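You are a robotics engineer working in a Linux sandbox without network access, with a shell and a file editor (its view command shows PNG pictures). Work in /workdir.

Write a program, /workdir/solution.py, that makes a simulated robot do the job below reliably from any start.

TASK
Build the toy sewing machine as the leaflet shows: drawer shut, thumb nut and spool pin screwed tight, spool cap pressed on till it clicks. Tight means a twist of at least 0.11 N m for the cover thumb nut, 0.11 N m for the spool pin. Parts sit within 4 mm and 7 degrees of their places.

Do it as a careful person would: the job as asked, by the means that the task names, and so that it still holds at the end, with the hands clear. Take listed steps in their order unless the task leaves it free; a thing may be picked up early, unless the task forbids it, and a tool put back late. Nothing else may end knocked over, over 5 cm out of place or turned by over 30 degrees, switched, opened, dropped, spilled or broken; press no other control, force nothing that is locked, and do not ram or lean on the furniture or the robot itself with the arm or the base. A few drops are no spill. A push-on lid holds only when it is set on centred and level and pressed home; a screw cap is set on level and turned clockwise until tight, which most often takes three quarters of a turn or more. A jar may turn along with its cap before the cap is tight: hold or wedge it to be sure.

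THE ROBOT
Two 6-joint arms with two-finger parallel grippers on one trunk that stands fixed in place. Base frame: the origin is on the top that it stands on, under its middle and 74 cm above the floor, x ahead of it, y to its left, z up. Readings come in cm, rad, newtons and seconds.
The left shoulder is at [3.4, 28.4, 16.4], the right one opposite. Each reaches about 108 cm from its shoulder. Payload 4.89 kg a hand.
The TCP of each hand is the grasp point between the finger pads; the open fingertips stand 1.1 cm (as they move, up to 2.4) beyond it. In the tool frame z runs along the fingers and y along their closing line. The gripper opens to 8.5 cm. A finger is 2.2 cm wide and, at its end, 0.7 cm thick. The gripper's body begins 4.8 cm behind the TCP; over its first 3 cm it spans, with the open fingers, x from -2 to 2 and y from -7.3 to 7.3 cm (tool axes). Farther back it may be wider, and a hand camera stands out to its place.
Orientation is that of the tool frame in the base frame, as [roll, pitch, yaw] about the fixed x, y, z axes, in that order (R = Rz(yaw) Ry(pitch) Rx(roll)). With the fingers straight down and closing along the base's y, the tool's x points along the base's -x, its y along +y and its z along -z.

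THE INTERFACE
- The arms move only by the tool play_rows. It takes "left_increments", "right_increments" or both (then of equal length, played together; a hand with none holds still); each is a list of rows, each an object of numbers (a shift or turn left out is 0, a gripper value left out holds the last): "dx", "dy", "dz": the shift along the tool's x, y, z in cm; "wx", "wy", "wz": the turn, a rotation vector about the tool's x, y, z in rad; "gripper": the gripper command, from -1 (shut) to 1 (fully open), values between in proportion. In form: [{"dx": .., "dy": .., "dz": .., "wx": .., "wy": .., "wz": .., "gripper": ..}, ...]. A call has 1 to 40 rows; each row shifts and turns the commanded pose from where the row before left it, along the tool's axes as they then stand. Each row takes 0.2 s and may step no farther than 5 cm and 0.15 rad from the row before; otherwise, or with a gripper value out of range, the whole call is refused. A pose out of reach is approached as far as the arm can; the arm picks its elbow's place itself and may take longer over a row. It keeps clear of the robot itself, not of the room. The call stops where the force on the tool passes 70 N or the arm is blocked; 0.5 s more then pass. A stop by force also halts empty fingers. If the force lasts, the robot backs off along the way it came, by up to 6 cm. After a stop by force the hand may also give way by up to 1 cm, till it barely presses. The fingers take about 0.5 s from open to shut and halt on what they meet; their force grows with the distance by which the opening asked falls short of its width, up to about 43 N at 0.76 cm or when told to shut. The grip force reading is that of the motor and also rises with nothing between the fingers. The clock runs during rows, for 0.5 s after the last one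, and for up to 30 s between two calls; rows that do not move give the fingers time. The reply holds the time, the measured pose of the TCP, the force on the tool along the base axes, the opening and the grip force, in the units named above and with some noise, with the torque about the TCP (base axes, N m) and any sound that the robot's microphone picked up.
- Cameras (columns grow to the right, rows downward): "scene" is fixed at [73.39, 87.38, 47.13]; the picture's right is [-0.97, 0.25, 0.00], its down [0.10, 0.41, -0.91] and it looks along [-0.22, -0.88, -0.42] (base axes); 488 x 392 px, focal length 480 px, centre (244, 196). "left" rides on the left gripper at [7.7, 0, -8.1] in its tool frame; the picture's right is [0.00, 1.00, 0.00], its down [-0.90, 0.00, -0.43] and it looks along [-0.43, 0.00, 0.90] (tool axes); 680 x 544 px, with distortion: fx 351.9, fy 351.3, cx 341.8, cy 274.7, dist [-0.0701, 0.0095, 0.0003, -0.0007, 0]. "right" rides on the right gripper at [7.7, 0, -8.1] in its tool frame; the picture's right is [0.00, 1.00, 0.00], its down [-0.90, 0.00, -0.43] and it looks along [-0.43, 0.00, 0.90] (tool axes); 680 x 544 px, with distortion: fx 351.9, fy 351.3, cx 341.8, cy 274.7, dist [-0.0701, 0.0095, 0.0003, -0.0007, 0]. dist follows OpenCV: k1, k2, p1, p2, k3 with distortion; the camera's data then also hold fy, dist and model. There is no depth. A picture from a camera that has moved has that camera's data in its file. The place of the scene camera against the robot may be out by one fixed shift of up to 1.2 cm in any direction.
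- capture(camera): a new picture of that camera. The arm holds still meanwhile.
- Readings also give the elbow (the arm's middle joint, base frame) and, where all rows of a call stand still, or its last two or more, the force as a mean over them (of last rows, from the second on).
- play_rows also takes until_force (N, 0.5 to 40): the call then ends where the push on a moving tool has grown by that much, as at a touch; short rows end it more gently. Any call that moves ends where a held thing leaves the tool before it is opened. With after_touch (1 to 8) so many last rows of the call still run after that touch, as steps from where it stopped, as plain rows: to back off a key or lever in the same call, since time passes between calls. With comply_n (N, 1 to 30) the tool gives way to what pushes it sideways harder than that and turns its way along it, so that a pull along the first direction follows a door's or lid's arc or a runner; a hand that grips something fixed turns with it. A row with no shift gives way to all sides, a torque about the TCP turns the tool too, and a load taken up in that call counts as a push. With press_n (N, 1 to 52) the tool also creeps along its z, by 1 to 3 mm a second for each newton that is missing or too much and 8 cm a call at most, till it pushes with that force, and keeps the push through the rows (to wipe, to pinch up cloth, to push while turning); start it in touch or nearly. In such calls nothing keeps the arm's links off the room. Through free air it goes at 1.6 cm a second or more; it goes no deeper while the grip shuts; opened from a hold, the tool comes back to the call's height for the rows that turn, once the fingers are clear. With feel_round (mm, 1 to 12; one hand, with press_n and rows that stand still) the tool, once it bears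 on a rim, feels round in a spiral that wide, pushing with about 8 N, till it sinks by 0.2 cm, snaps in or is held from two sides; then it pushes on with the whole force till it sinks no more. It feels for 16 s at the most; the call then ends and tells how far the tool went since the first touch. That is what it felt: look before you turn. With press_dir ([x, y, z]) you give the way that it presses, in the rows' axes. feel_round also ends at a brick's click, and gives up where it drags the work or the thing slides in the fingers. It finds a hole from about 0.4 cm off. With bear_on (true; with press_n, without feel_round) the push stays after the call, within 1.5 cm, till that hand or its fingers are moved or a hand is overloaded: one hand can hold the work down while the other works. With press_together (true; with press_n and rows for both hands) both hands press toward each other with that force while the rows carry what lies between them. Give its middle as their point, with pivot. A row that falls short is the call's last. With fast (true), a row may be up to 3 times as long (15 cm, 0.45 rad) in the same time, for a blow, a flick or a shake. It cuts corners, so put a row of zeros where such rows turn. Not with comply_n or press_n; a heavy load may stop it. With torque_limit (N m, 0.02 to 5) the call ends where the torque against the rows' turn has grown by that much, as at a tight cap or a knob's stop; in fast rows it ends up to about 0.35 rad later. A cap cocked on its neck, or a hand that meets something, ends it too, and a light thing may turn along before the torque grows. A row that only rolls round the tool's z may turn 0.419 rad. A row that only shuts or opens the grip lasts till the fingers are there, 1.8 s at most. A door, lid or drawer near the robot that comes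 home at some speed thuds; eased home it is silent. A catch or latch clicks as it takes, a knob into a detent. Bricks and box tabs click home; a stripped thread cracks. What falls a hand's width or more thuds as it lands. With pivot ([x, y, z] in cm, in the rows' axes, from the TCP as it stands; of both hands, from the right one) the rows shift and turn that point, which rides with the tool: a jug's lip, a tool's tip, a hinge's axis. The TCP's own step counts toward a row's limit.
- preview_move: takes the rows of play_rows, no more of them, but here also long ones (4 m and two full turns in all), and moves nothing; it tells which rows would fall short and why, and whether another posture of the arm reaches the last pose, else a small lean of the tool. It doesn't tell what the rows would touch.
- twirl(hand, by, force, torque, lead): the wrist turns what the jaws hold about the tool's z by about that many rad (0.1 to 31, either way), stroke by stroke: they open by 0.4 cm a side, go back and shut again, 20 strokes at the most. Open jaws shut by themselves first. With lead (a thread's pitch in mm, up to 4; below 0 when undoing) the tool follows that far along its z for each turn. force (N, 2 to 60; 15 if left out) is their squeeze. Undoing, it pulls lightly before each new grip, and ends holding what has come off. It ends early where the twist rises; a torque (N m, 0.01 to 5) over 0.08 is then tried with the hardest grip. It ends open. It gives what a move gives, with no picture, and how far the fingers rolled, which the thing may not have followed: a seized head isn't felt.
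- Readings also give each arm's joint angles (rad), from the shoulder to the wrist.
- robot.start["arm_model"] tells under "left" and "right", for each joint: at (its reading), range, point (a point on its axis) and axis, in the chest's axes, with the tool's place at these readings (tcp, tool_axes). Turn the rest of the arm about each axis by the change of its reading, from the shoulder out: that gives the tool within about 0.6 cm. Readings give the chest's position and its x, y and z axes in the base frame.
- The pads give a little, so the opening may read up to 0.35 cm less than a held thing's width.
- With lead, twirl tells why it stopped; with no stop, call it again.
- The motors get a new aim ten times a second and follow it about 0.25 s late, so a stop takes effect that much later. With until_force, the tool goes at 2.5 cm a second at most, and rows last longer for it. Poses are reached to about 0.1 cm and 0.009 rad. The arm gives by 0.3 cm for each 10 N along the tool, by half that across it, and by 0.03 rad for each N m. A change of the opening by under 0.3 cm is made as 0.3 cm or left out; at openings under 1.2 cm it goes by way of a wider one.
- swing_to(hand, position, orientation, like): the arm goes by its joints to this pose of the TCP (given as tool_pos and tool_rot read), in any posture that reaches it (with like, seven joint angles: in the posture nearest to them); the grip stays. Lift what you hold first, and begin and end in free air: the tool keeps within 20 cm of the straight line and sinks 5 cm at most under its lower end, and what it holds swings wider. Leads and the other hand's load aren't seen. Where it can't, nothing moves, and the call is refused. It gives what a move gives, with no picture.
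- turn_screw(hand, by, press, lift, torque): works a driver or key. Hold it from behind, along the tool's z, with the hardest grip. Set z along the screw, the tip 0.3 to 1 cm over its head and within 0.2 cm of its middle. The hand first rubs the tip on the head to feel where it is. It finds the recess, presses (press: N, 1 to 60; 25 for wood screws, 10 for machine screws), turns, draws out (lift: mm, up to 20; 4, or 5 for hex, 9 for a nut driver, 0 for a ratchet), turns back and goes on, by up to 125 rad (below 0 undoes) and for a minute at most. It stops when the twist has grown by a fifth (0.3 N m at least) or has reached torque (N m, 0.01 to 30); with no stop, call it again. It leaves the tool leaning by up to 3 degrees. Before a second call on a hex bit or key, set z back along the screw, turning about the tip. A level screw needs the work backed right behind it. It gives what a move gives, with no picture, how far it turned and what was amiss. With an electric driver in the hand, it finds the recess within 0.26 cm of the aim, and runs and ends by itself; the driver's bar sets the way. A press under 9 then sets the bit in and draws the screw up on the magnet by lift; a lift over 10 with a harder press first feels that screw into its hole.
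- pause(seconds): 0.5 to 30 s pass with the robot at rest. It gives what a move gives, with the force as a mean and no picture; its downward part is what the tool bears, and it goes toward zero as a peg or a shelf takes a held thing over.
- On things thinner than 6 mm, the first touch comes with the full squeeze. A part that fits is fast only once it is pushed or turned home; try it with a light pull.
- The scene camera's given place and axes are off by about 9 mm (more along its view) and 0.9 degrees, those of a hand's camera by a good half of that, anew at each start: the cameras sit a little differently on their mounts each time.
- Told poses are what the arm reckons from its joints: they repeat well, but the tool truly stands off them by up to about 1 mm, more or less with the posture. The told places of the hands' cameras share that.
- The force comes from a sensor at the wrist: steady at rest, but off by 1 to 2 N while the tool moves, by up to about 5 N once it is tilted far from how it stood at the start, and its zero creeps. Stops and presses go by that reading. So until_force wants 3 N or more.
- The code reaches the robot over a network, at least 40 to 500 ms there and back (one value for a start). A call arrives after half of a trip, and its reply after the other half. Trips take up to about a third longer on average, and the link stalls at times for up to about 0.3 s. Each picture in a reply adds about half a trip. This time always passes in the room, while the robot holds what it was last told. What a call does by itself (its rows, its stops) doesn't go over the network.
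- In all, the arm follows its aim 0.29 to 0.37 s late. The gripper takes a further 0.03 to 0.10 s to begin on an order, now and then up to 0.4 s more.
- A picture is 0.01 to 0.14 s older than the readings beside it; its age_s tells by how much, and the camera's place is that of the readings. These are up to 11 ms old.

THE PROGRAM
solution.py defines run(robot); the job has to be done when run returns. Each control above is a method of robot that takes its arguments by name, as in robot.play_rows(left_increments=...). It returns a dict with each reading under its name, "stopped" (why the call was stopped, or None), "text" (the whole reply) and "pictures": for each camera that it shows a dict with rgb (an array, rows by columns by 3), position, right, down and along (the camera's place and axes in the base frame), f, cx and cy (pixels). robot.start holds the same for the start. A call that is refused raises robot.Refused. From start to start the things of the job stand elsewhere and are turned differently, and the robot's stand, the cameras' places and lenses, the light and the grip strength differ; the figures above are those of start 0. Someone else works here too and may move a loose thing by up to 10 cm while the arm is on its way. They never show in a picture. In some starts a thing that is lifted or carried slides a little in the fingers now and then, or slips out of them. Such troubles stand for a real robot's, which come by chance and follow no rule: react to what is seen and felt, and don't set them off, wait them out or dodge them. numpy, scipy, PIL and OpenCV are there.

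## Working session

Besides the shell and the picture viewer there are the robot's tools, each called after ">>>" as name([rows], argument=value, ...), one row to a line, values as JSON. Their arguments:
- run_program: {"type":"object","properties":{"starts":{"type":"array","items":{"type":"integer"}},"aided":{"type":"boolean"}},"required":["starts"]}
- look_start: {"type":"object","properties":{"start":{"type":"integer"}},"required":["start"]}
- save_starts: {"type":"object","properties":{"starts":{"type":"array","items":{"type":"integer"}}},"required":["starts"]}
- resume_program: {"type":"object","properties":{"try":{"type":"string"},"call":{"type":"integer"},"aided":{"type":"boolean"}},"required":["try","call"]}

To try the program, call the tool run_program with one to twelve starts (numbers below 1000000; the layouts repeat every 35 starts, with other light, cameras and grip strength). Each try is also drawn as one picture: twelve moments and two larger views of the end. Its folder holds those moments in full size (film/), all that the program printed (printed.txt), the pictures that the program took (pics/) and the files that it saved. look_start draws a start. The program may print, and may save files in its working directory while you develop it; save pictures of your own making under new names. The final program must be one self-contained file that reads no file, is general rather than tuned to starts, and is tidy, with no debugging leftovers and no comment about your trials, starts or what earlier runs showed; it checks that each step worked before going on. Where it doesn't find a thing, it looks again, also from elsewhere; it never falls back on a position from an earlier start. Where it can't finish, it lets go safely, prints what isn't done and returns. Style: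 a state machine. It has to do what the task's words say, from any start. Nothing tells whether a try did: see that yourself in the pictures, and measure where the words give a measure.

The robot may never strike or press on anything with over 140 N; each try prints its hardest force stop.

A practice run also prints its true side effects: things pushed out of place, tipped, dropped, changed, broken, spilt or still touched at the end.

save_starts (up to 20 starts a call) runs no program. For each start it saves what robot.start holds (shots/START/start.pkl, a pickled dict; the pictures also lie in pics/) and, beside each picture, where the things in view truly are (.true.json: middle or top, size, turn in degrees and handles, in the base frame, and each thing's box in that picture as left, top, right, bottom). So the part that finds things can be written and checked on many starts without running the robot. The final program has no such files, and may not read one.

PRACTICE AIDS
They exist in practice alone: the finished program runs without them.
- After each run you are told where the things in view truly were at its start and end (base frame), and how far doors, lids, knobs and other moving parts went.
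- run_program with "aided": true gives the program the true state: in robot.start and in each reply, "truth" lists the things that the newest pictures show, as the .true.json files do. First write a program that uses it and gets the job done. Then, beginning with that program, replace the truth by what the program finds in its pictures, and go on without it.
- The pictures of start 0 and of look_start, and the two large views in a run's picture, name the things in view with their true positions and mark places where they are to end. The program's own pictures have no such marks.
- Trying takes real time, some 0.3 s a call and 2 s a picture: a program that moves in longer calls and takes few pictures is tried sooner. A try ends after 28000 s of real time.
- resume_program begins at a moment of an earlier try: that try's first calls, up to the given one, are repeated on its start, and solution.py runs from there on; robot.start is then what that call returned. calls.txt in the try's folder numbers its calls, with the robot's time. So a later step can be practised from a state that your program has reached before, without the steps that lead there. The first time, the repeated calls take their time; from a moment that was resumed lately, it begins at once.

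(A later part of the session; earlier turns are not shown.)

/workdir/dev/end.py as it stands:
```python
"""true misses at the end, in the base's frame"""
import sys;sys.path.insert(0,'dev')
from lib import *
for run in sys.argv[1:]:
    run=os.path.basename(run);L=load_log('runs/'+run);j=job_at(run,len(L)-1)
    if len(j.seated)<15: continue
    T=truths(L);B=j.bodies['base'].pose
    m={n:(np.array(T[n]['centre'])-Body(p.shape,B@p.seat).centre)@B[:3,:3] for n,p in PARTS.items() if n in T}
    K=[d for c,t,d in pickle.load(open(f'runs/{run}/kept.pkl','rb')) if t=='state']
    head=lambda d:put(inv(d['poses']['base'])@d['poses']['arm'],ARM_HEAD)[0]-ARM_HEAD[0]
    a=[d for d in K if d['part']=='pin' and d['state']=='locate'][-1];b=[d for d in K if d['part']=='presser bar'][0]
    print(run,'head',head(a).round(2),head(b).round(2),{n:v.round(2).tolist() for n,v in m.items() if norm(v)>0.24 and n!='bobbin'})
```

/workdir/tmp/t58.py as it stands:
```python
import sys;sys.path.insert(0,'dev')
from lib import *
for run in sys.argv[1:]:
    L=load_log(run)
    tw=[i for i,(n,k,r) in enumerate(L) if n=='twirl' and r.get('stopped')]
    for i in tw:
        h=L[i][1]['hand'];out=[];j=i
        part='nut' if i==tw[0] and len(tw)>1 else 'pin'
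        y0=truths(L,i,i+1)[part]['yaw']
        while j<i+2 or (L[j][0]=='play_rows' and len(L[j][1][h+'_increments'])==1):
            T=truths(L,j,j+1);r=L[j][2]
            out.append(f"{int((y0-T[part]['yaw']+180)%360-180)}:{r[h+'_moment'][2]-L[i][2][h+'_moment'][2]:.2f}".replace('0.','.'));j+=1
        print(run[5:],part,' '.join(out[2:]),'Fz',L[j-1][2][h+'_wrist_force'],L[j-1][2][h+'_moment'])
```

```bash
cd /workdir && cat dev/src/80_job*
```

```text
# -------------------------------------------------------------------- the job

class Job:
    """The state machine.  Each state is a method that returns the next one."""

    SURVEY = [(51, 27, 30, -1.57, 0), (46, 6, 30, -0.5, 0), (42, 30, 30, 0.3, 0), (50, 28, 30, 1.57, 0),
              (57, 22, 30, 2.35, 0), (60, 6, 30, 2.55, 0), (47, 25, 33, 2.6, -0.3)]
    READING = (42, 20, 32, -2.95, -0.4)
    MOST_TRIES = 14
    TIGHT = 0.16                        # the least twist to accept at the wrist (N m)
    SNUG = {'nut': 0.22, 'pin': 0.29}   # the twist to aim for; part of the pin's goes into raising the arm
    DRAG = 0.14                         # how far the arm's head is carried along when the pin is screwed tight
    REVIEWS = {'pin': ['plate'], 'cap': ['knob', 'drawer']}     # what to look at again once a part is in

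    def __init__(self, robot):
        self.rig, self.halts = Rig(robot), (Trouble, robot.Refused)
        self.room = Room(self.rig)
        self.bodies = self.room.bodies
        self.seated, self.fastened = [], set()
        self.part = self.plan = None
        self.leaflet_y = None       # where the leaflet stood at first
        self.leaflet_moves = 0
        self.aside = False          # whether the part is only to get out of another's way
        self.failed, self.tries, self.lost = [], 0, False
        self.doubted, self.strays = set(), []
        self.to_review = []
        self.overviews = itertools.count()

    def run(self, state=None):
        state = state or self.survey
        while state and self.tries < self.MOST_TRIES:
            dbg_state(self, state)
            try:
                state = state()
            except self.halts as trouble:
                print(f'{self.part.name if self.part else "table"}: {trouble}')
                dbg('TROUBLE', trouble)
                self.tries += 1
                self.lost = isinstance(trouble, Lost)
                state = self.recover
        self.finish()

    # ---- helpers

    @property
    def body(self):
        return self.bodies[self.part.name]

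    @property
    def machine(self):
        return [self.bodies[name] for name in ('base', *self.seated)]

    @property
    def upper(self):
        """The arm and the parts that are on it."""
        return [self.bodies[name] for name in self.seated if 'arm' in (name, PARTS[name].host)]

    @property
    def way(self):
        return self.bodies['base'].pose[:3, :3] @ self.part.way

    @property
    def others(self):
        return self.room.without(self.part.name)

    @property
    def neighbours(self):
        """The other parts that are still loose."""
        return [part for name, part in PARTS.items()
                if name in self.bodies and name not in self.seated and part is not self.part]

    def seat(self):
        """Where the part belongs, as its host now stands."""
        frame = self.bodies[self.part.host].pose
        if self.part.host in PARTS:
            frame = frame @ inv(PARTS[self.part.host].seat)
        return self.part.nearest(frame @ self.part.seat, self.body.pose)

    def offset(self):
        """How far the part stands out from its seat, how far aside, and how far it is turned."""
        self.room.without()
        seat = self.seat()
        miss = self.body.centre - Body(self.part.shape, seat).centre
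        return miss @ self.way, norm(np.cross(miss, self.way)), self.part.apart(seat, self.body.pose)[1]

    def guided(self):
        """Whether the part has entered what leads it to its seat."""
        out, aside, turned = self.offset()
        play = 1.0 if self.part.finish == 'screw' else 0.35
        return -0.4 < out < self.part.depth - 0.3 and aside < play and turned < 0.12

    def home(self):
        return self.offset()[0] < 0.28

    def fast(self):
        return self.part.finish not in ('screw', 'click') or self.part.name in self.fastened

    def tool_for(self, frame, above=0.0):
        """The tool's pose that puts the held part at a pose, or so far short of it."""
        return shifted(frame, above * self.way) @ inv(self.room.loads[self.plan.hand][1])

    def note_held(self, frame):
        self.room.loads[self.plan.hand] = self.part.name, inv(self.rig.tool(self.plan.hand)) @ frame

    def holds(self, within=0.4):
        return abs(self.rig.gap(self.plan.hand) - self.plan.grip.width) < within

    def overview(self):
        """Views of the whole table, from other places each time."""
        views, turn = [], next(self.overviews) % 3
        for hand in HANDS:
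            self.room.make_way(hand)
            self.room.shape_hand(hand, OPEN)
        for hand in HANDS:
            for place in self.SURVEY + turn * np.array([1, 2.5, -2, -0.15, 0]):
                with contextlib.suppress(Trouble):
                    self.room.go(hand, stance(hand, *place), still=0)
                    views.append(self.rig.look(hand))
            self.room.park(hand)
        return views

    def find_all(self):
        """Look all over the table for the loose parts, first where they were last seen."""
        search = Search(self.overview(), [name for name in PARTS if name not in self.seated], self.bodies)
        for name in set(search.names) & set(self.bodies):
            search.consider(name, self.bodies[name].pose[None], reach=0.3)
        found = search.scan(*self.bodies['mat'].pose[:3, 3] + [[-33, -60, 0.3], [25, 60, 20]], (4, 8, 16))
        dbg('find_all: not seen', set(search.names) - set(found), 'moved', {n: b.centre for n, b in found.items() if n not in self.bodies or norm(b.centre - self.bodies[n].centre) > 0.7})
        self.bodies.update(found)

    def study(self, body, count):
        """Close views, from several sides, of what is bare of a body."""
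        views, near, points = [], 11 + body.shape.reach / 2, body.skin
        bare = np.min([each.distance(points, 0.2) for each in self.room.without() if each is not body], 0)
        points = thinned(points[bare > bare.max() - 0.08], body.shape.reach / 4)
        for _ in range(count):
            views += self.room.look(points, views, away=(near, near + 8))
        return views

    def look_round(self, place, count):
        """Views from high up of what lies round a place."""
        views, free = [], [hand for hand in HANDS if hand not in self.room.loads]
        for _ in range(count):
            views += self.room.look(place * [1, 1, 0] + 10 * ring(8) + 2 * EZ, views, free, (28, 36), (0.9, 1.3))
        return views

    def track_machine(self, views):
        """Follow the base, which is loose, with all that is on it.  Gives how far it has moved."""
        base, others = self.bodies['base'], self.room.without('base')
        poses, support, _ = refine(BASE, base.pose[None], views, others, give=LEVEL)
        for enough, shifts, turns in ((0.4, [0, -1, 1], [0, -0.1, 0.1]),
                                      (0.3, spread(-10, 10, 2.5), spread(-0.6, 0.6, 0.2))):
            if support.max() < enough:
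                views = views + self.look_round(base.centre, 1)
                guesses = nudged(base.pose, grid(shifts, shifts, [0], [0], [0], turns))
                guesses, support, _ = refine(BASE, guesses, views, others, (24, 18, 12, 8, 5, 3), LEVEL)
                guesses = np.vstack([poses[:1], guesses[np.argsort(-support)[:5]]])
                poses, support, _ = refine(BASE, guesses, views, others, give=LEVEL)
        dbg('machine', support.max(), twist_between(base.pose, poses[np.argmax(support)])[[0, 1, 5]])
        if support.max() < 0.25:
            raise Trouble('the base is not to be seen')
        move, before = poses[np.argmax(support)] @ inv(base.pose), base.skin
        for body in self.machine:
            body.pose = move @ body.pose
        self.track_arm(views)
        return norm(base.skin - before).max()

    def track_arm(self, views):
        """Follow the arm, which can swing round the rod until it is clamped, with all that is on it."""
        pivot, angles = pose(put(self.bodies['base'].pose, ROD_TOP)[0]), spread(-0.12, 0.12, 0.006)
        swings = pivot @ pose(axes=rot(angles[:, None] * EZ)) @ inv(pivot)
        borne = -20 * np.abs(angles)
        for body in self.upper:
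            others = [each for each in self.room.without() if each is not body]
            borne += np.prod(edge_support(body.shape, swings @ body.pose, views, others, blur=2), 0)
        dbg('swing', angles[np.argmax(borne)], borne.max(), borne[len(angles) // 2])
        for body in self.upper:
            body.pose = swings[np.argmax(borne)] @ body.pose

    def mind_neighbours(self, views):
        """Note the loose parts that the views should show and do not."""
        for part in self.neighbours:
            body, others = self.bodies[part.name], self.room.without(part.name)
            near = [view for view in views if norm(view.pose[:3, 3] - body.centre) < 32
                    and view.sees(thinned(body.skin, 0.8), others).mean() > 0.7][-2:]
            if near and part.name not in self.doubted:
                score = best_fit(part, body.pose[None], near, others, reach=0.35, rounds=1)[1]
                dbg('neighbour', part.name, len(near), score)
                if score < 0.13:
                    self.doubted.add(part.name)
                    self.strays.append(part.name)

    def find_near(self, name):
        """Look for a part round the place where it was last seen.  Gives whether it is there."""
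        place = self.bodies[name].centre * [1, 1, 0]
        search = Search(self.look_round(place, 4), [name], self.bodies)
        search.consider(name, self.bodies[name].pose[None], rivals=False)
        found = search.scan(place + [-15, -15, 0.3], place + [15, 15, 20], (3, 6))
        dbg('find_near', name, [b.centre for b in found.values()])
        self.bodies.update(found)
        return bool(found)

    def reach_out(self, choices):
        """Take shut fingers to the first of these poses that can be reached.  Gives the hand."""
        for hand, tool in choices:
            with contextlib.suppress(Trouble):
                self.room.shape_hand(hand, 0)
                self.room.go(hand, tool)
                return hand
        return None

    def point_at(self, points, push, stroke, name, costs=0.0):
        """Set shut fingertips before one of some points on the named body, ready to push.  Gives the hand."""
        hand = self.reach_out(touches(self.room, HANDS, np.reshape(points, (-1, 3)), push, stroke, [name], (), costs))
        if not hand:
            raise Trouble(f'no way to push the {name}')
        return hand

    def tuck_in(self):
        self.room.tucked = True
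        for hand in HANDS:
            with contextlib.suppress(*self.halts):
                self.room.make_way(hand)

    def track_leaflet(self):
        leaflet, views = self.bodies['leaflet'], []
        for hand in HANDS:
            with contextlib.suppress(Trouble):
                self.room.go(hand, stance(hand, *self.READING))
                views.append(self.rig.look(hand))
        guesses = nudged(leaflet.pose, grid([0, -1, 1], [0, -1.5, 1.5], [0], [0], [0], [0, -0.08, 0.08]))
        poses, support, _ = refine(LEAFLET, guesses, views, self.room.without('leaflet'), (10, 7, 5, 3, 2), LEVEL)
        dbg('leaflet', support.max(), len(views), twist_between(leaflet.pose, poses[np.argmax(support)])[[0, 1, 5]], leaflet.centre)
        if support.max() > 0.25:
            leaflet.pose = poses[np.argmax(support)]

    def move_leaflet(self, goal):
        """Push the leaflet along by its side edge until its middle is at a y."""
        leaflet, shift = self.bodies['leaflet'], self.room.leaflet_shift(goal)
        if norm(shift) < 0.5:
            return
        edge = put(leaflet.pose, grid([-0.15], [-np.sign(shift[1]) * LEAFLET.hi[1]], spread(6, 20, 2)))
        hand = self.point_at(edge, unit(shift), norm(shift), 'leaflet', 0.2 * np.abs(edge - leaflet.centre)[:, 0])
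        start = shifted(self.rig.aims[hand], HOVER * unit(shift))
        self.room.slide(hand, shifted(start, shift), 0.3, until_force=20)
        dbg('pushed leaflet', hand, start[:3, 2], start[:3, 3], shift, self.rig.force(hand))
        leaflet.pose = shifted(leaflet.pose, (self.rig.tool(hand) - start)[:3, 3] * [1, 1, 0])
        self.room.slide(hand, shifted(self.rig.tool(hand), -2.5 * unit(shift)), 0.6)
        self.track_leaflet()

    # ---- states: finding

    def survey(self):
        """Find the mat, the base and the parts, and set the cameras right."""
        views, mounts = self.overview(), list(self.rig.mounts.values())
        mat, base = find_mat_and_base(views, mounts)
        if edge_support(BASE, base.pose[None], views)[0][0] < 0.3:
            raise Trouble('the base is not to be seen')
        self.bodies.update(mat=mat, base=base, holders=Body(HOLDERS, mat.pose), leaflet=find_leaflet(views, mat)[0])
        clutter = find_clutter(views, mat, [self.bodies['leaflet']])
        if clutter:
            self.bodies['clutter'] = clutter
        search = Search(views, list(PARTS), self.bodies)
        for part in PARTS.values():
            if part.home is not None:
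                search.consider(part.name, (mat.pose @ part.home)[None], rivals=False, reach=0.3)
        self.bodies.update(search.scan(*mat.pose[:3, 3] + [[-33, -53, 0.3], [25, 53, 13]], (2, 4, 8)))
        dbg('missing', set(PARTS) - set(self.bodies))
        for hand in HANDS:
            close = []
            for _ in range(4):
                close += self.room.look(thinned(base.skin, 2.0), close, [hand], (16, 24))
            views += close
        adjust([([mat, self.bodies['holders']], LEVEL), ([base], LEVEL)], views,
               self.room.without('mat', 'holders', 'base'), (5, 4, 3, 2, 2), mounts)
        dbg('mounts', *mounts, base.pose[:3, 3])
        self.track_leaflet()
        self.leaflet_y, self.room.tucked = self.bodies['leaflet'].centre[1], False
        return self.find_missing

    def find_missing(self):
        """A part that has not been seen may be in the way of the others: look again."""
        for _ in range(2):
            if set(PARTS) - set(self.bodies):
                self.find_all()
        return self.next_part

    def next_part(self):
        """Turn to the first part that is not in yet, or to what is in its way."""
        self.part = next((part for name, part in PARTS.items() if name not in self.seated), None)
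        self.plan, self.failed, self.aside = None, [], False
        if self.to_review:
            return self.review
        if not self.part:
            return None
        if self.leaflet_moves < 5 and norm(self.room.leaflet_shift(self.room.leaflet_place())) > 0.9:
            return self.centre_leaflet
        if self.part.name == 'drawer':
            way = Body(DRAWER_WAY, self.bodies['base'].pose)
            for part in self.neighbours:
                if way.distance(self.bodies[part.name].skin, 1).min() < 0:
                    self.part, self.aside = part, True
                    return self.locate
< truncated lines 304-446 >
...hine if plan.final else others)], 0)
        for _ in range(2 if plan.final else 1):
            views += self.room.look(points[near < near.min() + 3], views, [other(hand)], (13, 26), (0.15, 0.9))
        views[0] = self.rig.look(hand)
        self.room.without()
        drift = self.track_machine(views) if plan.final else 0
        expected = self.body.pose
        guesses = np.array([expected, *[hunt(part.shape, expected[None], views, others, r)[0] for r in (0.2, 0.5)]])
        poses, support, _ = refine(part.shape, guesses, views, others, (5, 4, 3, 2))
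        dbg('held', support, len(views))
        if support.max() < 0.2 or not self.holds():
            raise Trouble('it is not to be seen in the fingers')
        self.body.pose = part.nearest(poses[np.argmax(support + [0.03, 0, 0])], expected)
        groups = [([self.body], (0.2, 0.2, 0.2, 0.1, 0.1, 0.1))]
        if plan.final:
            host = self.bodies[part.host]
            groups.append(([b for b in self.machine if b is not host or part.host == 'base'], LEVEL))
            if part.host != 'base':
                groups.append(([host], LOOSE))
        moved = [body for bodies, _ in groups for body in bodies]
        adjust(groups, views, [body for body in others if body not in moved], (8, 5, 4, 3, 2, 2))
        dbg('aligned: in tool', twist_between(*inv(self.rig.tool(hand)) @ [expected, self.body.pose]))
        self.note_held(self.body.pose)
        shift, angle = part.apart(expected, self.body.pose)
        if drift > 0.8 or shift > 0.3 or angle > 0.1:
            raise Trouble('it has slid in the fingers, or its seat has moved')
        self.room.clear_line(hand, self.tool_for(plan.end))
        if not plan.final:
            return self.set_down
        return self.hook if part.name == 'cover' else self.insert if self.way[2] > 0.5 else self.steady

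    def set_down(self):
        hand = self.plan.hand
        self.room.slide(hand, self.tool_for(shifted(self.plan.end, 0.4 * EZ)), 0.3)
        self.room.slide(hand, self.tool_for(self.plan.end), 0.1, until_force=5)
        self.let_go()
        if len(self.failed) > self.MOST_TRIES:
            raise Trouble('no grip will do')
        return self.note_aside if self.aside else self.locate

    def note_aside(self):
        """See how the part lies now, and go back to the one that it was in the way of."""
        frame, score = best_fit(self.part, self.body.pose[None], self.study(self.body, 2), self.others)
        dbg('laid aside', score)
        if score > 0.2:
            self.body.pose = frame
        else:
            self.find_near(self.part.name)
        return self.next_part

    def lay_back(self):
        """Take the held part back to where it was picked up."""
        hand, tool = self.plan.hand, self.failed[-1].start @ self.failed[-1].grip.tool
        tools = shifted(tool, spread(2, 16, 1)[:, None] * EZ)
        self.room.go(hand, tools[np.argmax(self.room.way_room(hand, tools).min(0) > 0.5)])
        self.room.slide(hand, tool, 0.15, until_force=5)
        self.let_go()

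    def put_back(self):
        self.lay_back()
        return self.locate

    # ---- states: fitting a part

    def steady(self):
        """Hold the base down with the free hand, since the part comes from the side."""
        ends = [self.tool_for(self.seat(), above) for above in (self.part.short, self.part.depth + HOVER)]
        spots = grid([-4.5, -2, 0.5], spread(-9, 9, 1.5), [3.4])
        hand = self.room.holder = self.reach_out(touches(
            self.room, [other(self.plan.hand)], put(self.bodies['base'].pose, spots), -EZ, -0.6, (), ends,
            0.12 * np.abs(spots[:, 1] - self.part.seat[1, 3] / 2)))
        if hand:
            self.room.slide(hand, shifted(self.rig.aims[hand], (0.1 - HOVER) * EZ), 0.2, until_force=5)
            self.rig.press(hand, -EZ, 20, 8, bear_on=True)
            dbg('steadied', put(inv(self.bodies['base'].pose), self.rig.tool(hand)[None, :3, 3]), self.rig.force(hand))
        return self.insert

    def hook(self):
        """Start the cover on the arm's stud and the base's rod.

        The arm droops until it is clamped, so its stud leans away from the rod.  The cover is
        tipped on to the stud, draws it upright, and only then comes down on the rod.
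        """
        stud, rod = put(self.bodies['arm'].pose, STUD_TOP)[0], put(self.bodies['base'].pose, ROD_TOP)[0]
        span, apart = ROD_TOP[0, 1] - STUD_TOP[0, 1], (rod - stud) * [1, 1, 0]
        level = np.array([np.cross(unit(apart), EZ), unit(apart), EZ]).T
        mouth = put(inv(self.part.seat), STUD_TOP)[0] * [1, 1, 0]
        tip, drawn = (rod[2] - stud[2] + 0.65) / span, stud + apart - span * unit(apart)
        for place, height, angle in ((stud, 0.7, tip), (stud, 0.3, tip), (stud, -0.45, tip), (drawn, -0.42, tip),
                                     (drawn, -0.5, tip / 2), (drawn, -0.65, 0)):
            frame = pose(place + height * EZ, level @ rot(angle * EX)) @ pose(-mouth)
            stopped = self.room.slide(self.plan.hand, self.tool_for(frame), 0.08, until_force=5)
            dbg('hook', height, angle, norm(apart), np.array(self.offset()), self.rig.force(self.plan.hand))
            if stopped:
                raise Trouble('it does not go on the studs')
        return self.insert

    def advance(self, above, step):
        """Lead the part along the way to its seat until it is so far short of it.  Gives whether it got there."""
        if self.offset()[0] > above + 0.12:
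            force = 5 if self.room.holder or self.way[2] > 0.5 else 3.2
            self.room.slide(self.plan.hand, self.tool_for(self.seat(), above), step, until_force=force)
            dbg('advance', above, np.array(self.offset()), self.rig.force(self.plan.hand))
        if not self.holds():
            raise Trouble('it slipped at its seat')
        return self.offset()[0] < max(above + 0.22, 0.36)

    def feel(self):
        """Feel round for the seat.  If the part sinks, that tells where it truly is in the fingers."""
        hand, before = self.plan.hand, self.offset()[0]
        if self.room.holder or self.way[2] > 0.5:
            self.rig.press(hand, -self.way, 5, 3, feel_round=2.5)
        dbg('felt', np.array(self.offset()), self.rig.force(hand))
        if self.offset()[0] > max(before - 0.2, 0.36):
            raise Trouble('it does not go into its seat')
        skin = self.body.skin
        tip = put(inv(self.body.pose), skin[skin @ self.way < min(skin @ self.way) + 0.3]).mean(0)
        miss = (put(self.seat(), tip[None]) - put(self.body.pose, tip[None]))[0]
        self.note_held(shifted(self.body.pose, miss - self.way * (miss @ self.way)))

    def insert(self):
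        part, short = self.part, self.plan.short
        for above, step in ((part.depth + 0.7, 0.3), (part.depth + 0.3, 0.15), (part.depth - 0.6, 0.1),
                            (1.1, 0.35), (0, 0.12)):
            if not self.advance(max(above, short), step):
                self.feel()
        if self.offset()[0] > short + 0.36 and not self.advance(short, 0.1):
            raise Trouble('it sticks short of its seat')
        return {'screw': self.screw, 'click': self.click}.get(part.finish, self.release)

    def screw(self):
        """Run the part down its thread and tighten it.  A weak grip slips early, so less is asked each round."""
        rig, hand, snug = self.rig, self.plan.hand, self.SNUG[self.part.name]
        self.room.park(other(hand))
        self.room.without()
        self.room.loads.pop(hand)
        rig.grip(hand, self.plan.grip.width + LET_GO)
        seat, tool = self.seat(), rig.aims[hand]
        axis = seat[:3, 2] * np.sign(seat[:3, 2] @ tool[:3, 2])
        place = seat[:3, 3] + axis * (axis @ (tool - seat)[:3, 3])
        self.room.slide(hand, pose(place, swing(tool[:3, 2], axis) @ tool[:3, :3]), 0.1)
        for least in np.linspace(snug, self.TIGHT, 7):
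            stopped = rig.call('twirl', hand=hand, by=25, force=25, torque=self.TIGHT, lead=1.5)
            rig.reckon(hand, rig.tool(hand))
            dbg('twirled', (rig.tool(hand) - tool)[:3, 3], rig.force(hand))
            if stopped and rig.tighten(hand, snug) > least:
                self.fastened.add(self.part.name)
                break
        self.body.pose = seat
        return self.release

    def click(self):
        self.rig.press(self.plan.hand, -self.way, 25, 12)
        dbg('pressed', np.array(self.offset()), self.rig.force(self.plan.hand))
        if self.rig.clicked():
            self.fastened.add(self.part.name)
        return self.release

    def let_go(self):
        hand = self.plan.hand
        self.room.without()
        self.room.loads.pop(hand, None)
        self.rig.grip(hand, max(self.plan.grip.width + LET_GO, self.rig.gap(hand)))
        self.room.slide(hand, backed(self.rig.tool(hand), STANDOFF), 0.8)
        self.unhand_base()

    def unhand_base(self):
        if self.room.holder:
            self.room.slide(self.room.holder, shifted(self.rig.tool(self.room.holder), STANDOFF * EZ), 0.4)
        self.room.holder = None

    def release(self):
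        self.let_go()
        if self.part.finish == 'click' and self.part.name not in self.fastened:
            return self.press
        return self.push if self.part.finish == 'shut' else self.check

    def outermost(self):
        """The middle of the part's face that looks away from its seat."""
        skin = self.body.skin
        return skin[skin @ self.way > max(skin @ self.way) - 0.1].mean(0)

    def push(self):
        """Slide the part the rest of its way with the fingertips."""
        left = self.offset()[0]
        hand = self.point_at(self.outermost(), -self.way, left, self.part.name)
        start = shifted(self.rig.aims[hand], -HOVER * self.way)
        if not self.room.slide(hand, shifted(start, -self.way * (left - 0.4)), 0.25, still=0, until_force=4):
            self.room.slide(hand, shifted(start, -self.way * (left + 0.2)), 0.06, until_force=4)
        dbg('pushed', left, (start - self.rig.tool(hand))[:3, 3] @ self.way, self.rig.force(hand))
        self.body.pose = self.seat()
        self.room.slide(hand, shifted(self.rig.tool(hand), 2 * self.way), 0.6)
        return self.check

    def press(self):
        """Press on the part with the fingertips, harder each time, until it clicks."""
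        hand = self.point_at(self.outermost(), -self.way, 0.3, self.part.name)
        self.room.slide(hand, shifted(self.rig.aims[hand], -HOVER * self.way), 0.15, until_force=4)
        for force in (35, 52):
            self.rig.press(hand, -self.way, force, 12)
            dbg('fingertip press', self.rig.force(hand))
            if self.rig.clicked():
                break
        self.fastened.add(self.part.name)
        self.room.slide(hand, shifted(self.rig.tool(hand), 2.5 * self.way), 0.3)
        return self.check

    def square_arm(self):
        """The arm has play on the pillar: set its head square over the base before the pin clamps it."""
        arm, base, upper = self.bodies['arm'], self.bodies['base'], self.upper
        for _ in range(4):
            views = self.study(arm, 2)
            self.track_machine(views)
            lower = [body for body in self.machine if body not in upper]
            adjust([(lower, LEVEL), *[([body], LOOSE) for body in upper]], views,
                   self.room.without('base', *self.seated), (10, 7, 5, 3, 2, 2))
            miss = put(inv(base.pose) @ arm.pose, ARM_HEAD)[0, 0] - self.DRAG
            dbg('arm head', miss)
            if abs(miss) < 0.11:
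                break
            side = np.sign(miss) * base.pose[:3, 0]
            hand = self.point_at(put(arm.pose, ARM_HEAD)[0] + side * arm.shape.hi[0], -side, abs(miss), 'arm')
            start = self.rig.aims[hand]
            self.room.slide(hand, shifted(start, -side * (HOVER + abs(miss))), 0.1, until_force=5)
            self.room.slide(hand, start, 0.5)
        return self.locate

    def check(self):
        """See that the part sits in its seat."""
        views = self.study(self.body, 2)
        self.track_machine(views)
        shape, others = self.part.shape, self.others
        if self.part.host != 'base':
            adjust([([self.bodies[self.part.host]], LOOSE)], views, self.room.without(self.part.host), (8, 5, 3, 2))
        guided = shifted(self.seat(), spread(-0.12, self.part.depth, 0.06)[:, None] * self.way)
        guided = guided[[np.argmax(edge_support(shape, guided, views, others, blur=1.5)[0])]]
        fits = [refine(shape, guided, views, others, (3, 2, 2), GUIDED),
                refine(shape, hunt(shape, np.array([self.body.pose, *guided]), views, others, 0.3), views, others)]
        poses, support, _ = map(np.concatenate, zip(*fits))
        self.body.pose = poses[np.argmax(support * [1.35, 1, 1])]
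        dbg('check', support, *self.offset())
        if support.max() < 0.2 or not self.guided():
            raise Trouble('it is not in its seat')
        if not self.home():
            raise Trouble('it is not home')
        if not self.fast():
            raise Trouble('it is not fast')
        self.seated.append(self.part.name)
        self.to_review += self.REVIEWS.get(self.part.name, [])
        self.tries = 0
        return self.next_part

    def review(self):
        """Look once more at a part that may have been shaken out meanwhile."""
        self.part = PARTS[self.to_review.pop()]
        self.seated.remove(self.part.name)
        return self.check

    # ---- states: trouble and the end

    def recover(self):
        if not self.part:
            return self.survey
        self.unhand_base()
        if self.room.loads and self.holds():
            return self.withdraw
        lost = self.lost or bool(self.room.loads)
        if self.plan:
            self.let_go()
        self.plan = None
        if self.tries % 4 == 0:
            return self.resurvey
        if lost:
            return self.search
        sideways = not self.aside and self.way[2] < 0.5 and self.part.name in self.bodies
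        return self.push if sideways and self.guided() and self.tries % 3 else self.locate

    def finish(self):
        """Let go, set the leaflet back where it stood and take the hands away."""
        for step in (self.unhand_base, self.raise_load, self.lay_back, self.let_go):
            with contextlib.suppress(*self.halts):
                if self.room.loads:
                    step()
        self.tuck_in()
        for _ in range(3):
            if self.leaflet_moves and norm(self.room.leaflet_shift(self.leaflet_y)) > 2:
                with contextlib.suppress(*self.halts):
                    self.track_leaflet()
                    self.move_leaflet(self.leaflet_y)
                self.tuck_in()
        missing = [name for name in PARTS if name not in self.seated]
        print('Not done: ' + ', '.join(missing) if missing else 'The sewing machine is built.')


def run(robot):
    Job(robot).run()
```

>>> run_program(starts=[37,39,40,41,42,43], aided=true)

```text
start 37: the program ran to its end; ended at 1992 s after 669 calls; force stops 0; side effects: none; picture: runs/039_start37/film.png
truly, at the start (base frame, cm): toy drawer middle [62.0, -32.2, 2.0], turned 10.0 degrees; toy bobbin middle [35.6, 15.7, 1.6], turned -27.0 degrees; toy needle plate middle [59.5, -15.0, 2.2], turned 90.0 degrees; toy thimble middle [61.0, 19.1, 2.1], turned -113.0 degrees; toy pincushion middle [54.3, 21.0, 2.5], turned -64.0 degrees; toy pillar middle [35.3, 22.6, 4.9], turned 67.0 degrees; tension knob middle [57.4, 36.5, 4.0], turned 90.0 degrees; toy arm middle [38.5, -20.6, 4.6], turned 90.0 degrees; handwheel shaft middle [52.0, -19.9, 4.1], turned 90.0 degrees; top cover middle [45.5, -23.0, 1.7], turned 90.0 degrees; needle bar middle [39.0, 32.4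, 6.0], turned 90.0 degrees; presser bar middle [39.0, 37.6, 6.7], turned 90.0 degrees; toy spool middle [31.3, 32.4, 1.5], turned -89.0 degrees; cover thumb nut middle [43.2, 30.7, 1.7], turned 148.0 degrees; spool pin middle [44.9, 38.8, 2.2], turned 104.0 degrees; spool cap middle [59.4, 12.3, 1.7], turned -159.0 degrees
truly, at the end (base frame, cm): toy drawer middle [48.6, 6.0, 2.6], turned 93.0 degrees; toy needle plate middle [45.2, -1.7, 4.9], turned -87.0 degrees; toy thimble middle [49.1, 6.1, 5.5], turned -67.0 degrees; toy pincushion middle [40.8, 5.6, 5.9], turned -91.0 degrees; toy pillar middle [44.5, 12.3, 8.3], turned 93.0 degrees; tension knob middle [46.6, 12.4, 8.2], turned 92.0 degrees; toy arm middle [44.9, 5.2, 12.9], turned 93.0 degrees; handwheel shaft middle [45.5, 9.5, 13.2], turned 93.0 degrees; top cover middle [44.8, 7.9, 14.7], turned 93.0 degrees; needle bar middle [46.0, -2.9, 11.8], turned -21.0 degrees; presser bar middle [44.5, -0.6, 11.1], turned 84.0 degrees; toy spool middle [43.6, 11.3, 19.8], turned 157.0 degrees; cover thumb nut middle [43.9, 4.8, 16.1], turned 60.0 degrees; spool pin middle [43.6, 11.3, 19.1], turned -87.0 degrees; spool cap middle [43.6, 11.3, 22.8], turned -114.0 degrees
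The sewing machine is built.
calls 670 cpu 142

start 39: the program ran to its end; ended at 2522 s after 793 calls; force stops 0; side effects: none; picture: runs/039_start39/film.png
truly, at the start (base frame, cm): toy drawer middle [61.4, -32.7, 2.0], turned 106.0 degrees; toy bobbin middle [37.6, 22.0, 1.6], turned -88.0 degrees; toy needle plate middle [59.5, -15.0, 2.2], turned 90.0 degrees; toy thimble middle [47.1, 20.4, 2.1], turned 103.0 degrees; toy pincushion middle [35.7, 13.0, 2.5], turned -66.0 degrees; toy pillar middle [53.0, 21.1, 4.9], turned -151.0 degrees; tension knob middle [57.4, 36.5, 4.0], turned 90.0 degrees; toy arm middle [32.3, -26.8, 3.2], turned -63.0 degrees; handwheel shaft middle [52.0, -19.9, 4.1], turned 90.0 degrees; top cover middle [44.1, -21.1, 1.7], turned 96.0 degrees; needle bar middle [39.0, 32.4, 6.0], turned 90.0 degrees; presser bar middle [39.0, 37.6, 6.7], turned 90.0 degrees; toy spool middle [67.0, 34.4, 1.5], turned -92.0 degrees; cover thumb nut middle [34.8, 4.4, 1.7], turned 45.0 degrees; spool pin middle [65.0, 19.5, 1.2], turned 26.0 degrees; spool cap middle [60.1, 9.6, 1.7], turned -141.0 degrees
truly, at the end (base frame, cm): toy drawer middle [48.5, 6.4, 2.6], turned 95.0 degrees; toy needle plate middle [45.4, -1.4, 4.9], turned -85.0 degrees; toy thimble middle [49.0, 6.4, 5.5], turned 69.0 degrees; toy pincushion middle [40.7, 5.7, 5.9], turned -86.0 degrees; toy pillar middle [44.2, 12.5, 8.3], turned 95.0 degrees; tension knob middle [46.3, 12.7, 8.2], turned 94.0 degrees; toy arm middle [44.8, 5.5, 12.9], turned 95.0 degrees; handwheel shaft middle [45.3, 9.7, 13.2], turned 95.0 degrees; top cover middle [44.5, 8.1, 14.7], turned 94.0 degrees; needle bar middle [46.1, -2.6, 11.8], turned -27.0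 degrees; presser bar middle [44.5, -0.3, 11.1], turned 58.0 degrees; toy spool middle [43.2, 11.5, 19.8], turned -173.0 degrees; cover thumb nut middle [43.8, 5.0, 16.1], turned 71.0 degrees; spool pin middle [43.3, 11.5, 19.1], turned -18.0 degrees; spool cap middle [43.3, 11.5, 22.8], turned -160.0 degrees
drawer: it has slid in the fingers, or its seat has moved
cover: it has moved
The sewing machine is built.
calls 794 cpu 201

start 40: the program ran to its end; ended at 2528 s after 802 calls; force stops 0; side effects: none; picture: runs/039_start40/film.png
truly, at the start (base frame, cm): toy drawer middle [64.7, -12.2, 1.7], turned 148.0 degrees; toy bobbin middle [41.7, 5.2, 1.6], turned 145.0 degrees; toy needle plate middle [59.5, -30.0, 2.2], turned 90.0 degrees; toy thimble middle [32.9, -3.4, 0.9], turned 88.0 degrees; toy pincushion middle [45.2, 18.4, 2.5], turned -127.0 degrees; toy pillar middle [59.1, 27.4, 4.9], turned -57.0 degrees; tension knob middle [57.4, 21.5, 4.0], turned 90.0 degrees; toy arm middle [29.5, -40.7, 3.5], turned 141.0 degrees; handwheel shaft middle [55.2, -46.1, 2.2], turned -58.0 degrees; top cover middle [45.5, -38.0, 1.7], turned 90.0 degrees; needle bar middle [39.0, 17.4, 6.0], turned 90.0 degrees; presser bar middle [39.0, 22.6, 6.7], turned 90.0 degrees; toy spool middle [44.1, 31.9, 1.5], turned 179.0 degrees; cover thumb nut middle [33.8, 12.1, 1.3], turned 143.0 degrees; spool pin middle [38.6, 28.3, 2.2], turned -142.0 degrees; spool cap middle [56.8, -14.1, 1.7], turned -8.0 degrees
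truly, at the end (base frame, cm): toy drawer middle [48.7, -9.2, 2.6], turned 88.0 degrees; toy needle plate middle [44.6, -16.7, 4.9], turned 87.0 degrees; toy thimble middle [49.2, -9.3, 5.5], turned 54.0 degrees; toy pincushion middle [40.9, -9.0, 5.9], turned 95.0 degrees; toy pillar middle [45.2, -2.6, 8.3], turned 87.0 degrees; tension knob middle [47.3, -2.7, 8.2], turned 89.0 degrees; toy arm middle [44.9, -9.7, 12.9], turned 87.0 degrees; handwheel shaft middle [45.9, -5.5, 13.2], turned 87.0 degrees; top cover middle [45.1, -7.1, 14.7], turned 88.0 degrees; needle bar middle [45.2, -17.9, 11.8], turned 28.0 degrees; presser bar middle [43.9, -15.5, 11.1], turned 77.0 degrees; toy spool middle [44.1, -3.6, 19.8], turned -20.0 degrees; cover thumb nut middle [43.9, -10.1, 16.1], turned -140.0 degrees; spool pin middle [44.2, -3.6, 19.1], turned 26.0 degrees; spool cap middle [44.2, -3.6, 22.8], turned 17.0 degrees
drawer: it is not home
The sewing machine is built.
calls 803 cpu 171

start 41: the program ran to its end; ended at 2275 s after 729 calls; force stops 0; side effects: none; picture: runs/039_start41/film.png
truly, at the start (base frame, cm): toy drawer middle [57.2, -31.6, 2.0], turned -101.0 degrees; toy bobbin middle [54.1, 40.9, 1.6], turned 145.0 degrees; toy needle plate middle [59.5, -15.0, 2.2], turned 90.0 degrees; toy thimble middle [65.0, 35.5, 0.9], turned 83.0 degrees; toy pincushion middle [51.8, 34.9, 2.5], turned 48.0 degrees; toy pillar middle [39.5, 23.0, 4.9], turned 90.0 degrees; tension knob middle [57.4, 36.5, 4.0], turned 90.0 degrees; toy arm middle [35.6, -19.9, 4.6], turned 90.0 degrees; handwheel shaft middle [62.5, -1.6, 2.7], turned -90.0 degrees; top cover middle [45.5, -23.0, 1.7], turned 90.0 degrees; needle bar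 middle [39.0, 32.4, 6.0], turned 90.0 degrees; presser bar middle [39.0, 37.6, 6.7], turned 90.0 degrees; toy spool middle [41.0, 42.9, 3.2], turned -49.0 degrees; cover thumb nut middle [59.6, 29.7, 1.7], turned 114.0 degrees; spool pin middle [52.4, 26.2, 2.2], turned -173.0 degrees; spool cap middle [54.5, -0.5, 1.7], turned 128.0 degrees
truly, at the end (base frame, cm): toy drawer middle [48.1, 5.9, 2.6], turned 97.0 degrees; toy needle plate middle [45.3, -2.0, 4.9], turned -83.0 degrees; toy thimble middle [48.6, 5.9, 5.5], turned 9.0 degrees; toy pincushion middle [40.3, 4.9, 5.9], turned 22.0 degrees; toy pillar middle [43.6, 11.9, 8.3], turned 98.0 degrees; tension knob middle [45.8, 12.1, 8.2], turned 98.0 degrees; toy arm middle [44.5, 4.8, 12.9], turned 97.0 degrees; handwheel shaft middle [44.8, 9.1, 13.2], turned 96.0 degrees; top cover middle [44.1, 7.4, 14.7], turned 96.0 degrees; needle bar middle [46.1, -3.1, 11.8], turned -17.0 degrees; presser bar middle [44.5, -1.0, 11.1], turned 72.0 degrees; toy spool middle [42.7, 10.8, 19.8], turned -112.0 degrees; cover thumb nut middle [43.5, 4.3, 16.1], turned -23.0 degrees; spool pin middle [42.7, 10.8, 19.1], turned -83.0 degrees; spool cap middle [42.7, 10.7, 22.8], turned -145.0 degrees
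plate: it has slid in the fingers, or its seat has moved
cover: it has slid in the fingers, or its seat has moved
The sewing machine is built.
calls 730 cpu 171

start 42: the program ran to its end; ended at 2157 s after 765 calls; force stops 0; side effects: none; picture: runs/039_start42/film.png
truly, at the start (base frame, cm): toy drawer middle [59.4, -28.8, 2.0], turned -155.0 degrees; toy bobbin middle [57.1, 18.0, 1.6], turned 170.0 degrees; toy needle plate middle [59.5, -15.0, 2.2], turned 90.0 degrees; toy thimble middle [58.0, 32.6, 2.1], turned 69.0 degrees; toy pincushion middle [59.7, 42.9, 2.5], turned 82.0 degrees; toy pillar middle [49.2, 30.8, 4.9], turned 127.0 degrees; tension knob middle [57.4, 36.5, 4.0], turned 90.0 degrees; toy arm middle [38.3, -23.3, 4.6], turned 69.0 degrees; handwheel shaft middle [65.0, -2.2, 2.2], turned -149.0 degrees; top cover middle [48.2, -22.5, 1.7], turned -91.0 degrees; needle bar middle [39.0, 32.4, 6.0], turned 90.0 degrees; presser bar middle [39.0, 37.6, 6.7], turned 90.0 degrees; toy spool middle [36.1, 9.9, 3.2], turned -173.0 degrees; cover thumb nut middle [63.0, 6.8, 1.7], turned 135.0 degrees; spool pin middle [63.9, 32.9, 2.2], turned -126.0 degrees; spool cap middle [55.0, 6.4, 1.7], turned 153.0 degrees
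truly, at the end (base frame, cm): toy drawer middle [49.0, 5.8, 2.6], turned 90.0 degrees; toy needle plate middle [45.3, -1.8, 4.9], turned 90.0 degrees; toy thimble middle [49.5, 5.7, 5.5], turned -19.0 degrees; toy pincushion middle [41.2, 5.7, 5.9], turned 47.0 degrees; toy pillar middle [45.3, 12.2, 8.3], turned 90.0 degrees; tension knob middle [47.4, 12.1, 8.2], turned 89.0 degrees; toy arm middle [45.2, 5.1, 12.9], turned 89.0 degrees; handwheel shaft middle [46.0, 9.3, 13.2], turned 89.0 degrees; top cover middle [45.2, 7.7, 14.7], turned 89.0 degrees; needle bar middle [45.9, -3.1, 11.8], turned 76.0 degrees; presser bar middle [44.5, -0.7, 11.1], turned 57.0 degrees; toy spool middle [44.3, 11.2, 19.8], turned -156.0 degrees; cover thumb nut middle [44.2, 4.7, 16.1], turned -171.0 degrees; spool pin middle [44.3, 11.2, 19.1], turned -158.0 degrees; spool cap middle [44.3, 11.2, 22.8], turned -135.0 degrees
The sewing machine is built.
calls 766 cpu 167

start 43: the program ran to its end; ended at 2016 s after 713 calls; force stops 0; side effects: none; picture: runs/039_start43/film.png
truly, at the start (base frame, cm): toy drawer middle [55.4, -39.1, 1.7], turned -78.0 degrees; toy bobbin middle [56.7, 15.9, 1.6], turned 156.0 degrees; toy needle plate middle [59.5, -20.0, 2.2], turned 90.0 degrees; toy thimble middle [43.0, 27.9, 2.1], turned 143.0 degrees; toy pincushion middle [53.6, 37.1, 2.5], turned 118.0 degrees; toy pillar middle [46.5, 15.8, 4.9], turned 122.0 degrees; tension knob middle [57.4, 31.5, 4.0], turned 90.0 degrees; toy arm middle [29.8, -36.0, 3.5], turned -166.0 degrees; handwheel shaft middle [52.0, -24.9, 4.1], turned 90.0 degrees; top cover middle [45.5, -28.0, 1.7], turned 90.0 degrees; needle bar middle [39.0, 27.4, 6.0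], turned 90.0 degrees; presser bar middle [39.0, 32.6, 6.7], turned 90.0 degrees; toy spool middle [31.4, 33.4, 1.5], turned -88.0 degrees; cover thumb nut middle [34.9, 1.1, 1.7], turned 25.0 degrees; spool pin middle [61.1, 20.1, 2.2], turned 119.0 degrees; spool cap middle [57.1, -9.0, 1.7], turned -16.0 degrees
truly, at the end (base frame, cm): toy drawer middle [49.3, 1.2, 2.6], turned 93.0 degrees; toy needle plate middle [45.9, -6.5, 4.9], turned -88.0 degrees; toy thimble middle [49.8, 1.2, 5.5], turned 155.0 degrees; toy pincushion middle [41.5, 0.8, 5.9], turned 72.0 degrees; toy pillar middle [45.3, 7.5, 8.3], turned 93.0 degrees; tension knob middle [47.3, 7.6, 8.2], turned 92.0 degrees; toy arm middle [45.6, 0.4, 12.9], turned 92.0 degrees; handwheel shaft middle [46.1, 4.6, 13.2], turned 93.0 degrees; top cover middle [45.5, 3.0, 14.7], turned 92.0 degrees; needle bar middle [46.5, -7.6, 11.8], turned 71.0 degrees; presser bar middle [45.1, -5.4, 11.1], turned 78.0 degrees; toy spool middle [44.3, 6.4, 19.8], turned 157.0 degrees; cover thumb nut middle [44.6, -0.1, 16.1], turned 45.0 degrees; spool pin middle [44.3, 6.4, 19.1], turned -57.0 degrees; spool cap middle [44.3, 6.4, 22.8], turned -12.0 degrees
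The sewing machine is built.
calls 714 cpu 150
```

```bash
cd /workdir && python3 dev/end.py runs/039* 2>&1 | tail -60; python3 tmp/t58.py runs/039* 2>&1 | tail -60
```

```text
039_start37 head [ 0.08  0.01 10.02] [ 0.01 -0.   10.4 ] {}
039_start39 head [ 0.09 -0.   10.01] [-0.02 -0.02 10.41] {}
039_start40 head [ 0.13  0.02 10.06] [ 0.    0.01 10.43] {}
039_start41 head [ 0.05  0.   10.01] [-0.07 -0.02 10.41] {}
039_start42 head [-0.    0.   10.01] [-0.18 -0.04 10.38] {}
039_start43 head [ 0.15  0.03 10.01] [-0.04 -0.01 10.39] {}
039_start37 nut  Fz [-0.1, 0.0, -0.4] [0.03, -0.02, 0.01]
039_start37 pin  Fz [0.0, 0.0, -0.3] [0.0, 0.0, -0.02]
039_start39 nut  Fz [-0.2, -0.7, -0.4] [0.09, -0.02, -0.02]
039_start39 pin  Fz [-0.7, -0.4, -0.4] [0.05, -0.09, 0.03]
039_start40 nut  Fz [0.7, -0.3, 0.2] [0.07, 0.12, -0.03]
039_start40 pin  Fz [1.5, 0.6, -0.6] [-0.1, 0.23, -0.01]
039_start41 nut  Fz [0.3, -0.4, 1.0] [0.04, 0.05, -0.02]
039_start41 pin  Fz [-0.2, -1.0, 1.3] [0.12, -0.02, -0.02]
039_start42 nut  Fz [-1.3, 1.0, -0.6] [-0.15, -0.14, -0.02]
039_start42 pin  Fz [-1.5, 0.8, -1.2] [-0.12, -0.19, 0.03]
039_start43 nut  Fz [0.0, 0.7, -0.4] [-0.06, -0.02, 0.0]
039_start43 pin  Fz [-0.5, 1.1, -1.1] [-0.13, -0.1, -0.02]
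```

```bash
cd /workdir && for r in runs/039*; do echo == $r; grep -n -A8 'review' $r/notes.txt | grep -E 'review|check' | cut -c1-160; done
```

```text
== runs/039_start37
395:[525 113s] == needle bar review
396-[525 113s] == plate check
399-[529 114s] check [0.673 0.673 0.672] 0.036 0.018 0.004
514:[659 140s] ==  review
515-[659 140s] == drawer check
518-[663 141s] check [0.372 0.388 0.39 ] 0.024 0.077 0.003
520:[663 141s] ==  review
521-[663 141s] == knob check
524-[667 142s] check [0.19  0.428 0.41 ] 0.030 0.077 0.078
== runs/039_start39
442:[635 136s] == needle bar review
443-[635 136s] == plate check
446-[639 137s] check [0.628 0.631 0.631] 0.011 0.013 0.002
553:[771 165s] ==  review
554-[771 165s] == drawer check
557-[775 166s] check [0.266 0.397 0.39 ] -0.021 0.126 0.025
559:[775 166s] ==  review
560-[775 166s] == knob check
563-[779 167s] check [0.345 0.461 0.463] 0.063 0.054 0.003
== runs/039_start40
438:[639 136s] == needle bar review
439-[639 136s] == plate check
442-[643 138s] check [0.414 0.434 0.432] -0.013 0.015 0.006
561:[778 167s] ==  review
562-[778 167s] == drawer check
565-[782 168s] check [0.391 0.458 0.462] 0.037 0.056 0.002
567:[782 168s] ==  review
568-[782 168s] == knob check
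571-[786 170s] check [0.327 0.432 0.423] 0.093 0.075 0.002
== runs/039_start41
432:[570 140s] == needle bar review
433-[570 140s] == plate check
436-[574 141s] check [0.695 0.681 0.69 ] 0.015 0.033 0.002
552:[706 167s] ==  review
553-[706 167s] == drawer check
556-[710 168s] check [0.329 0.312 0.332] 0.061 0.026 0.003
558:[710 168s] ==  review
559-[710 168s] == knob check
562-[714 170s] check [0.453 0.489 0.489] 0.168 0.030 0.003
== runs/039_start42
431:[621 137s] == needle bar review
432-[621 137s] == plate check
435-[625 138s] check [0.58  0.582 0.58 ] -0.013 0.040 0.001
549:[755 164s] ==  review
550-[755 164s] == drawer check
553-[759 166s] check [0.498 0.528 0.546] 0.004 0.023 0.003
555:[759 166s] ==  review
556-[759 166s] == knob check
559-[763 167s] check [0.272 0.475 0.462] 0.019 0.057 0.068
== runs/039_start43
396:[550 117s] == needle bar review
397-[550 117s] == plate check
400-[554 118s] check [0.697 0.698 0.697] 0.026 0.021 0.005
517:[688 146s] ==  review
518-[688 146s] == drawer check
521-[692 147s] check [0.389 0.49  0.477] 0.018 0.035 0.001
523:[692 147s] ==  review
524-[692 147s] == knob check
527-[696 148s] check [0.384 0.514 0.524] 0.052 0.034 0.066
```

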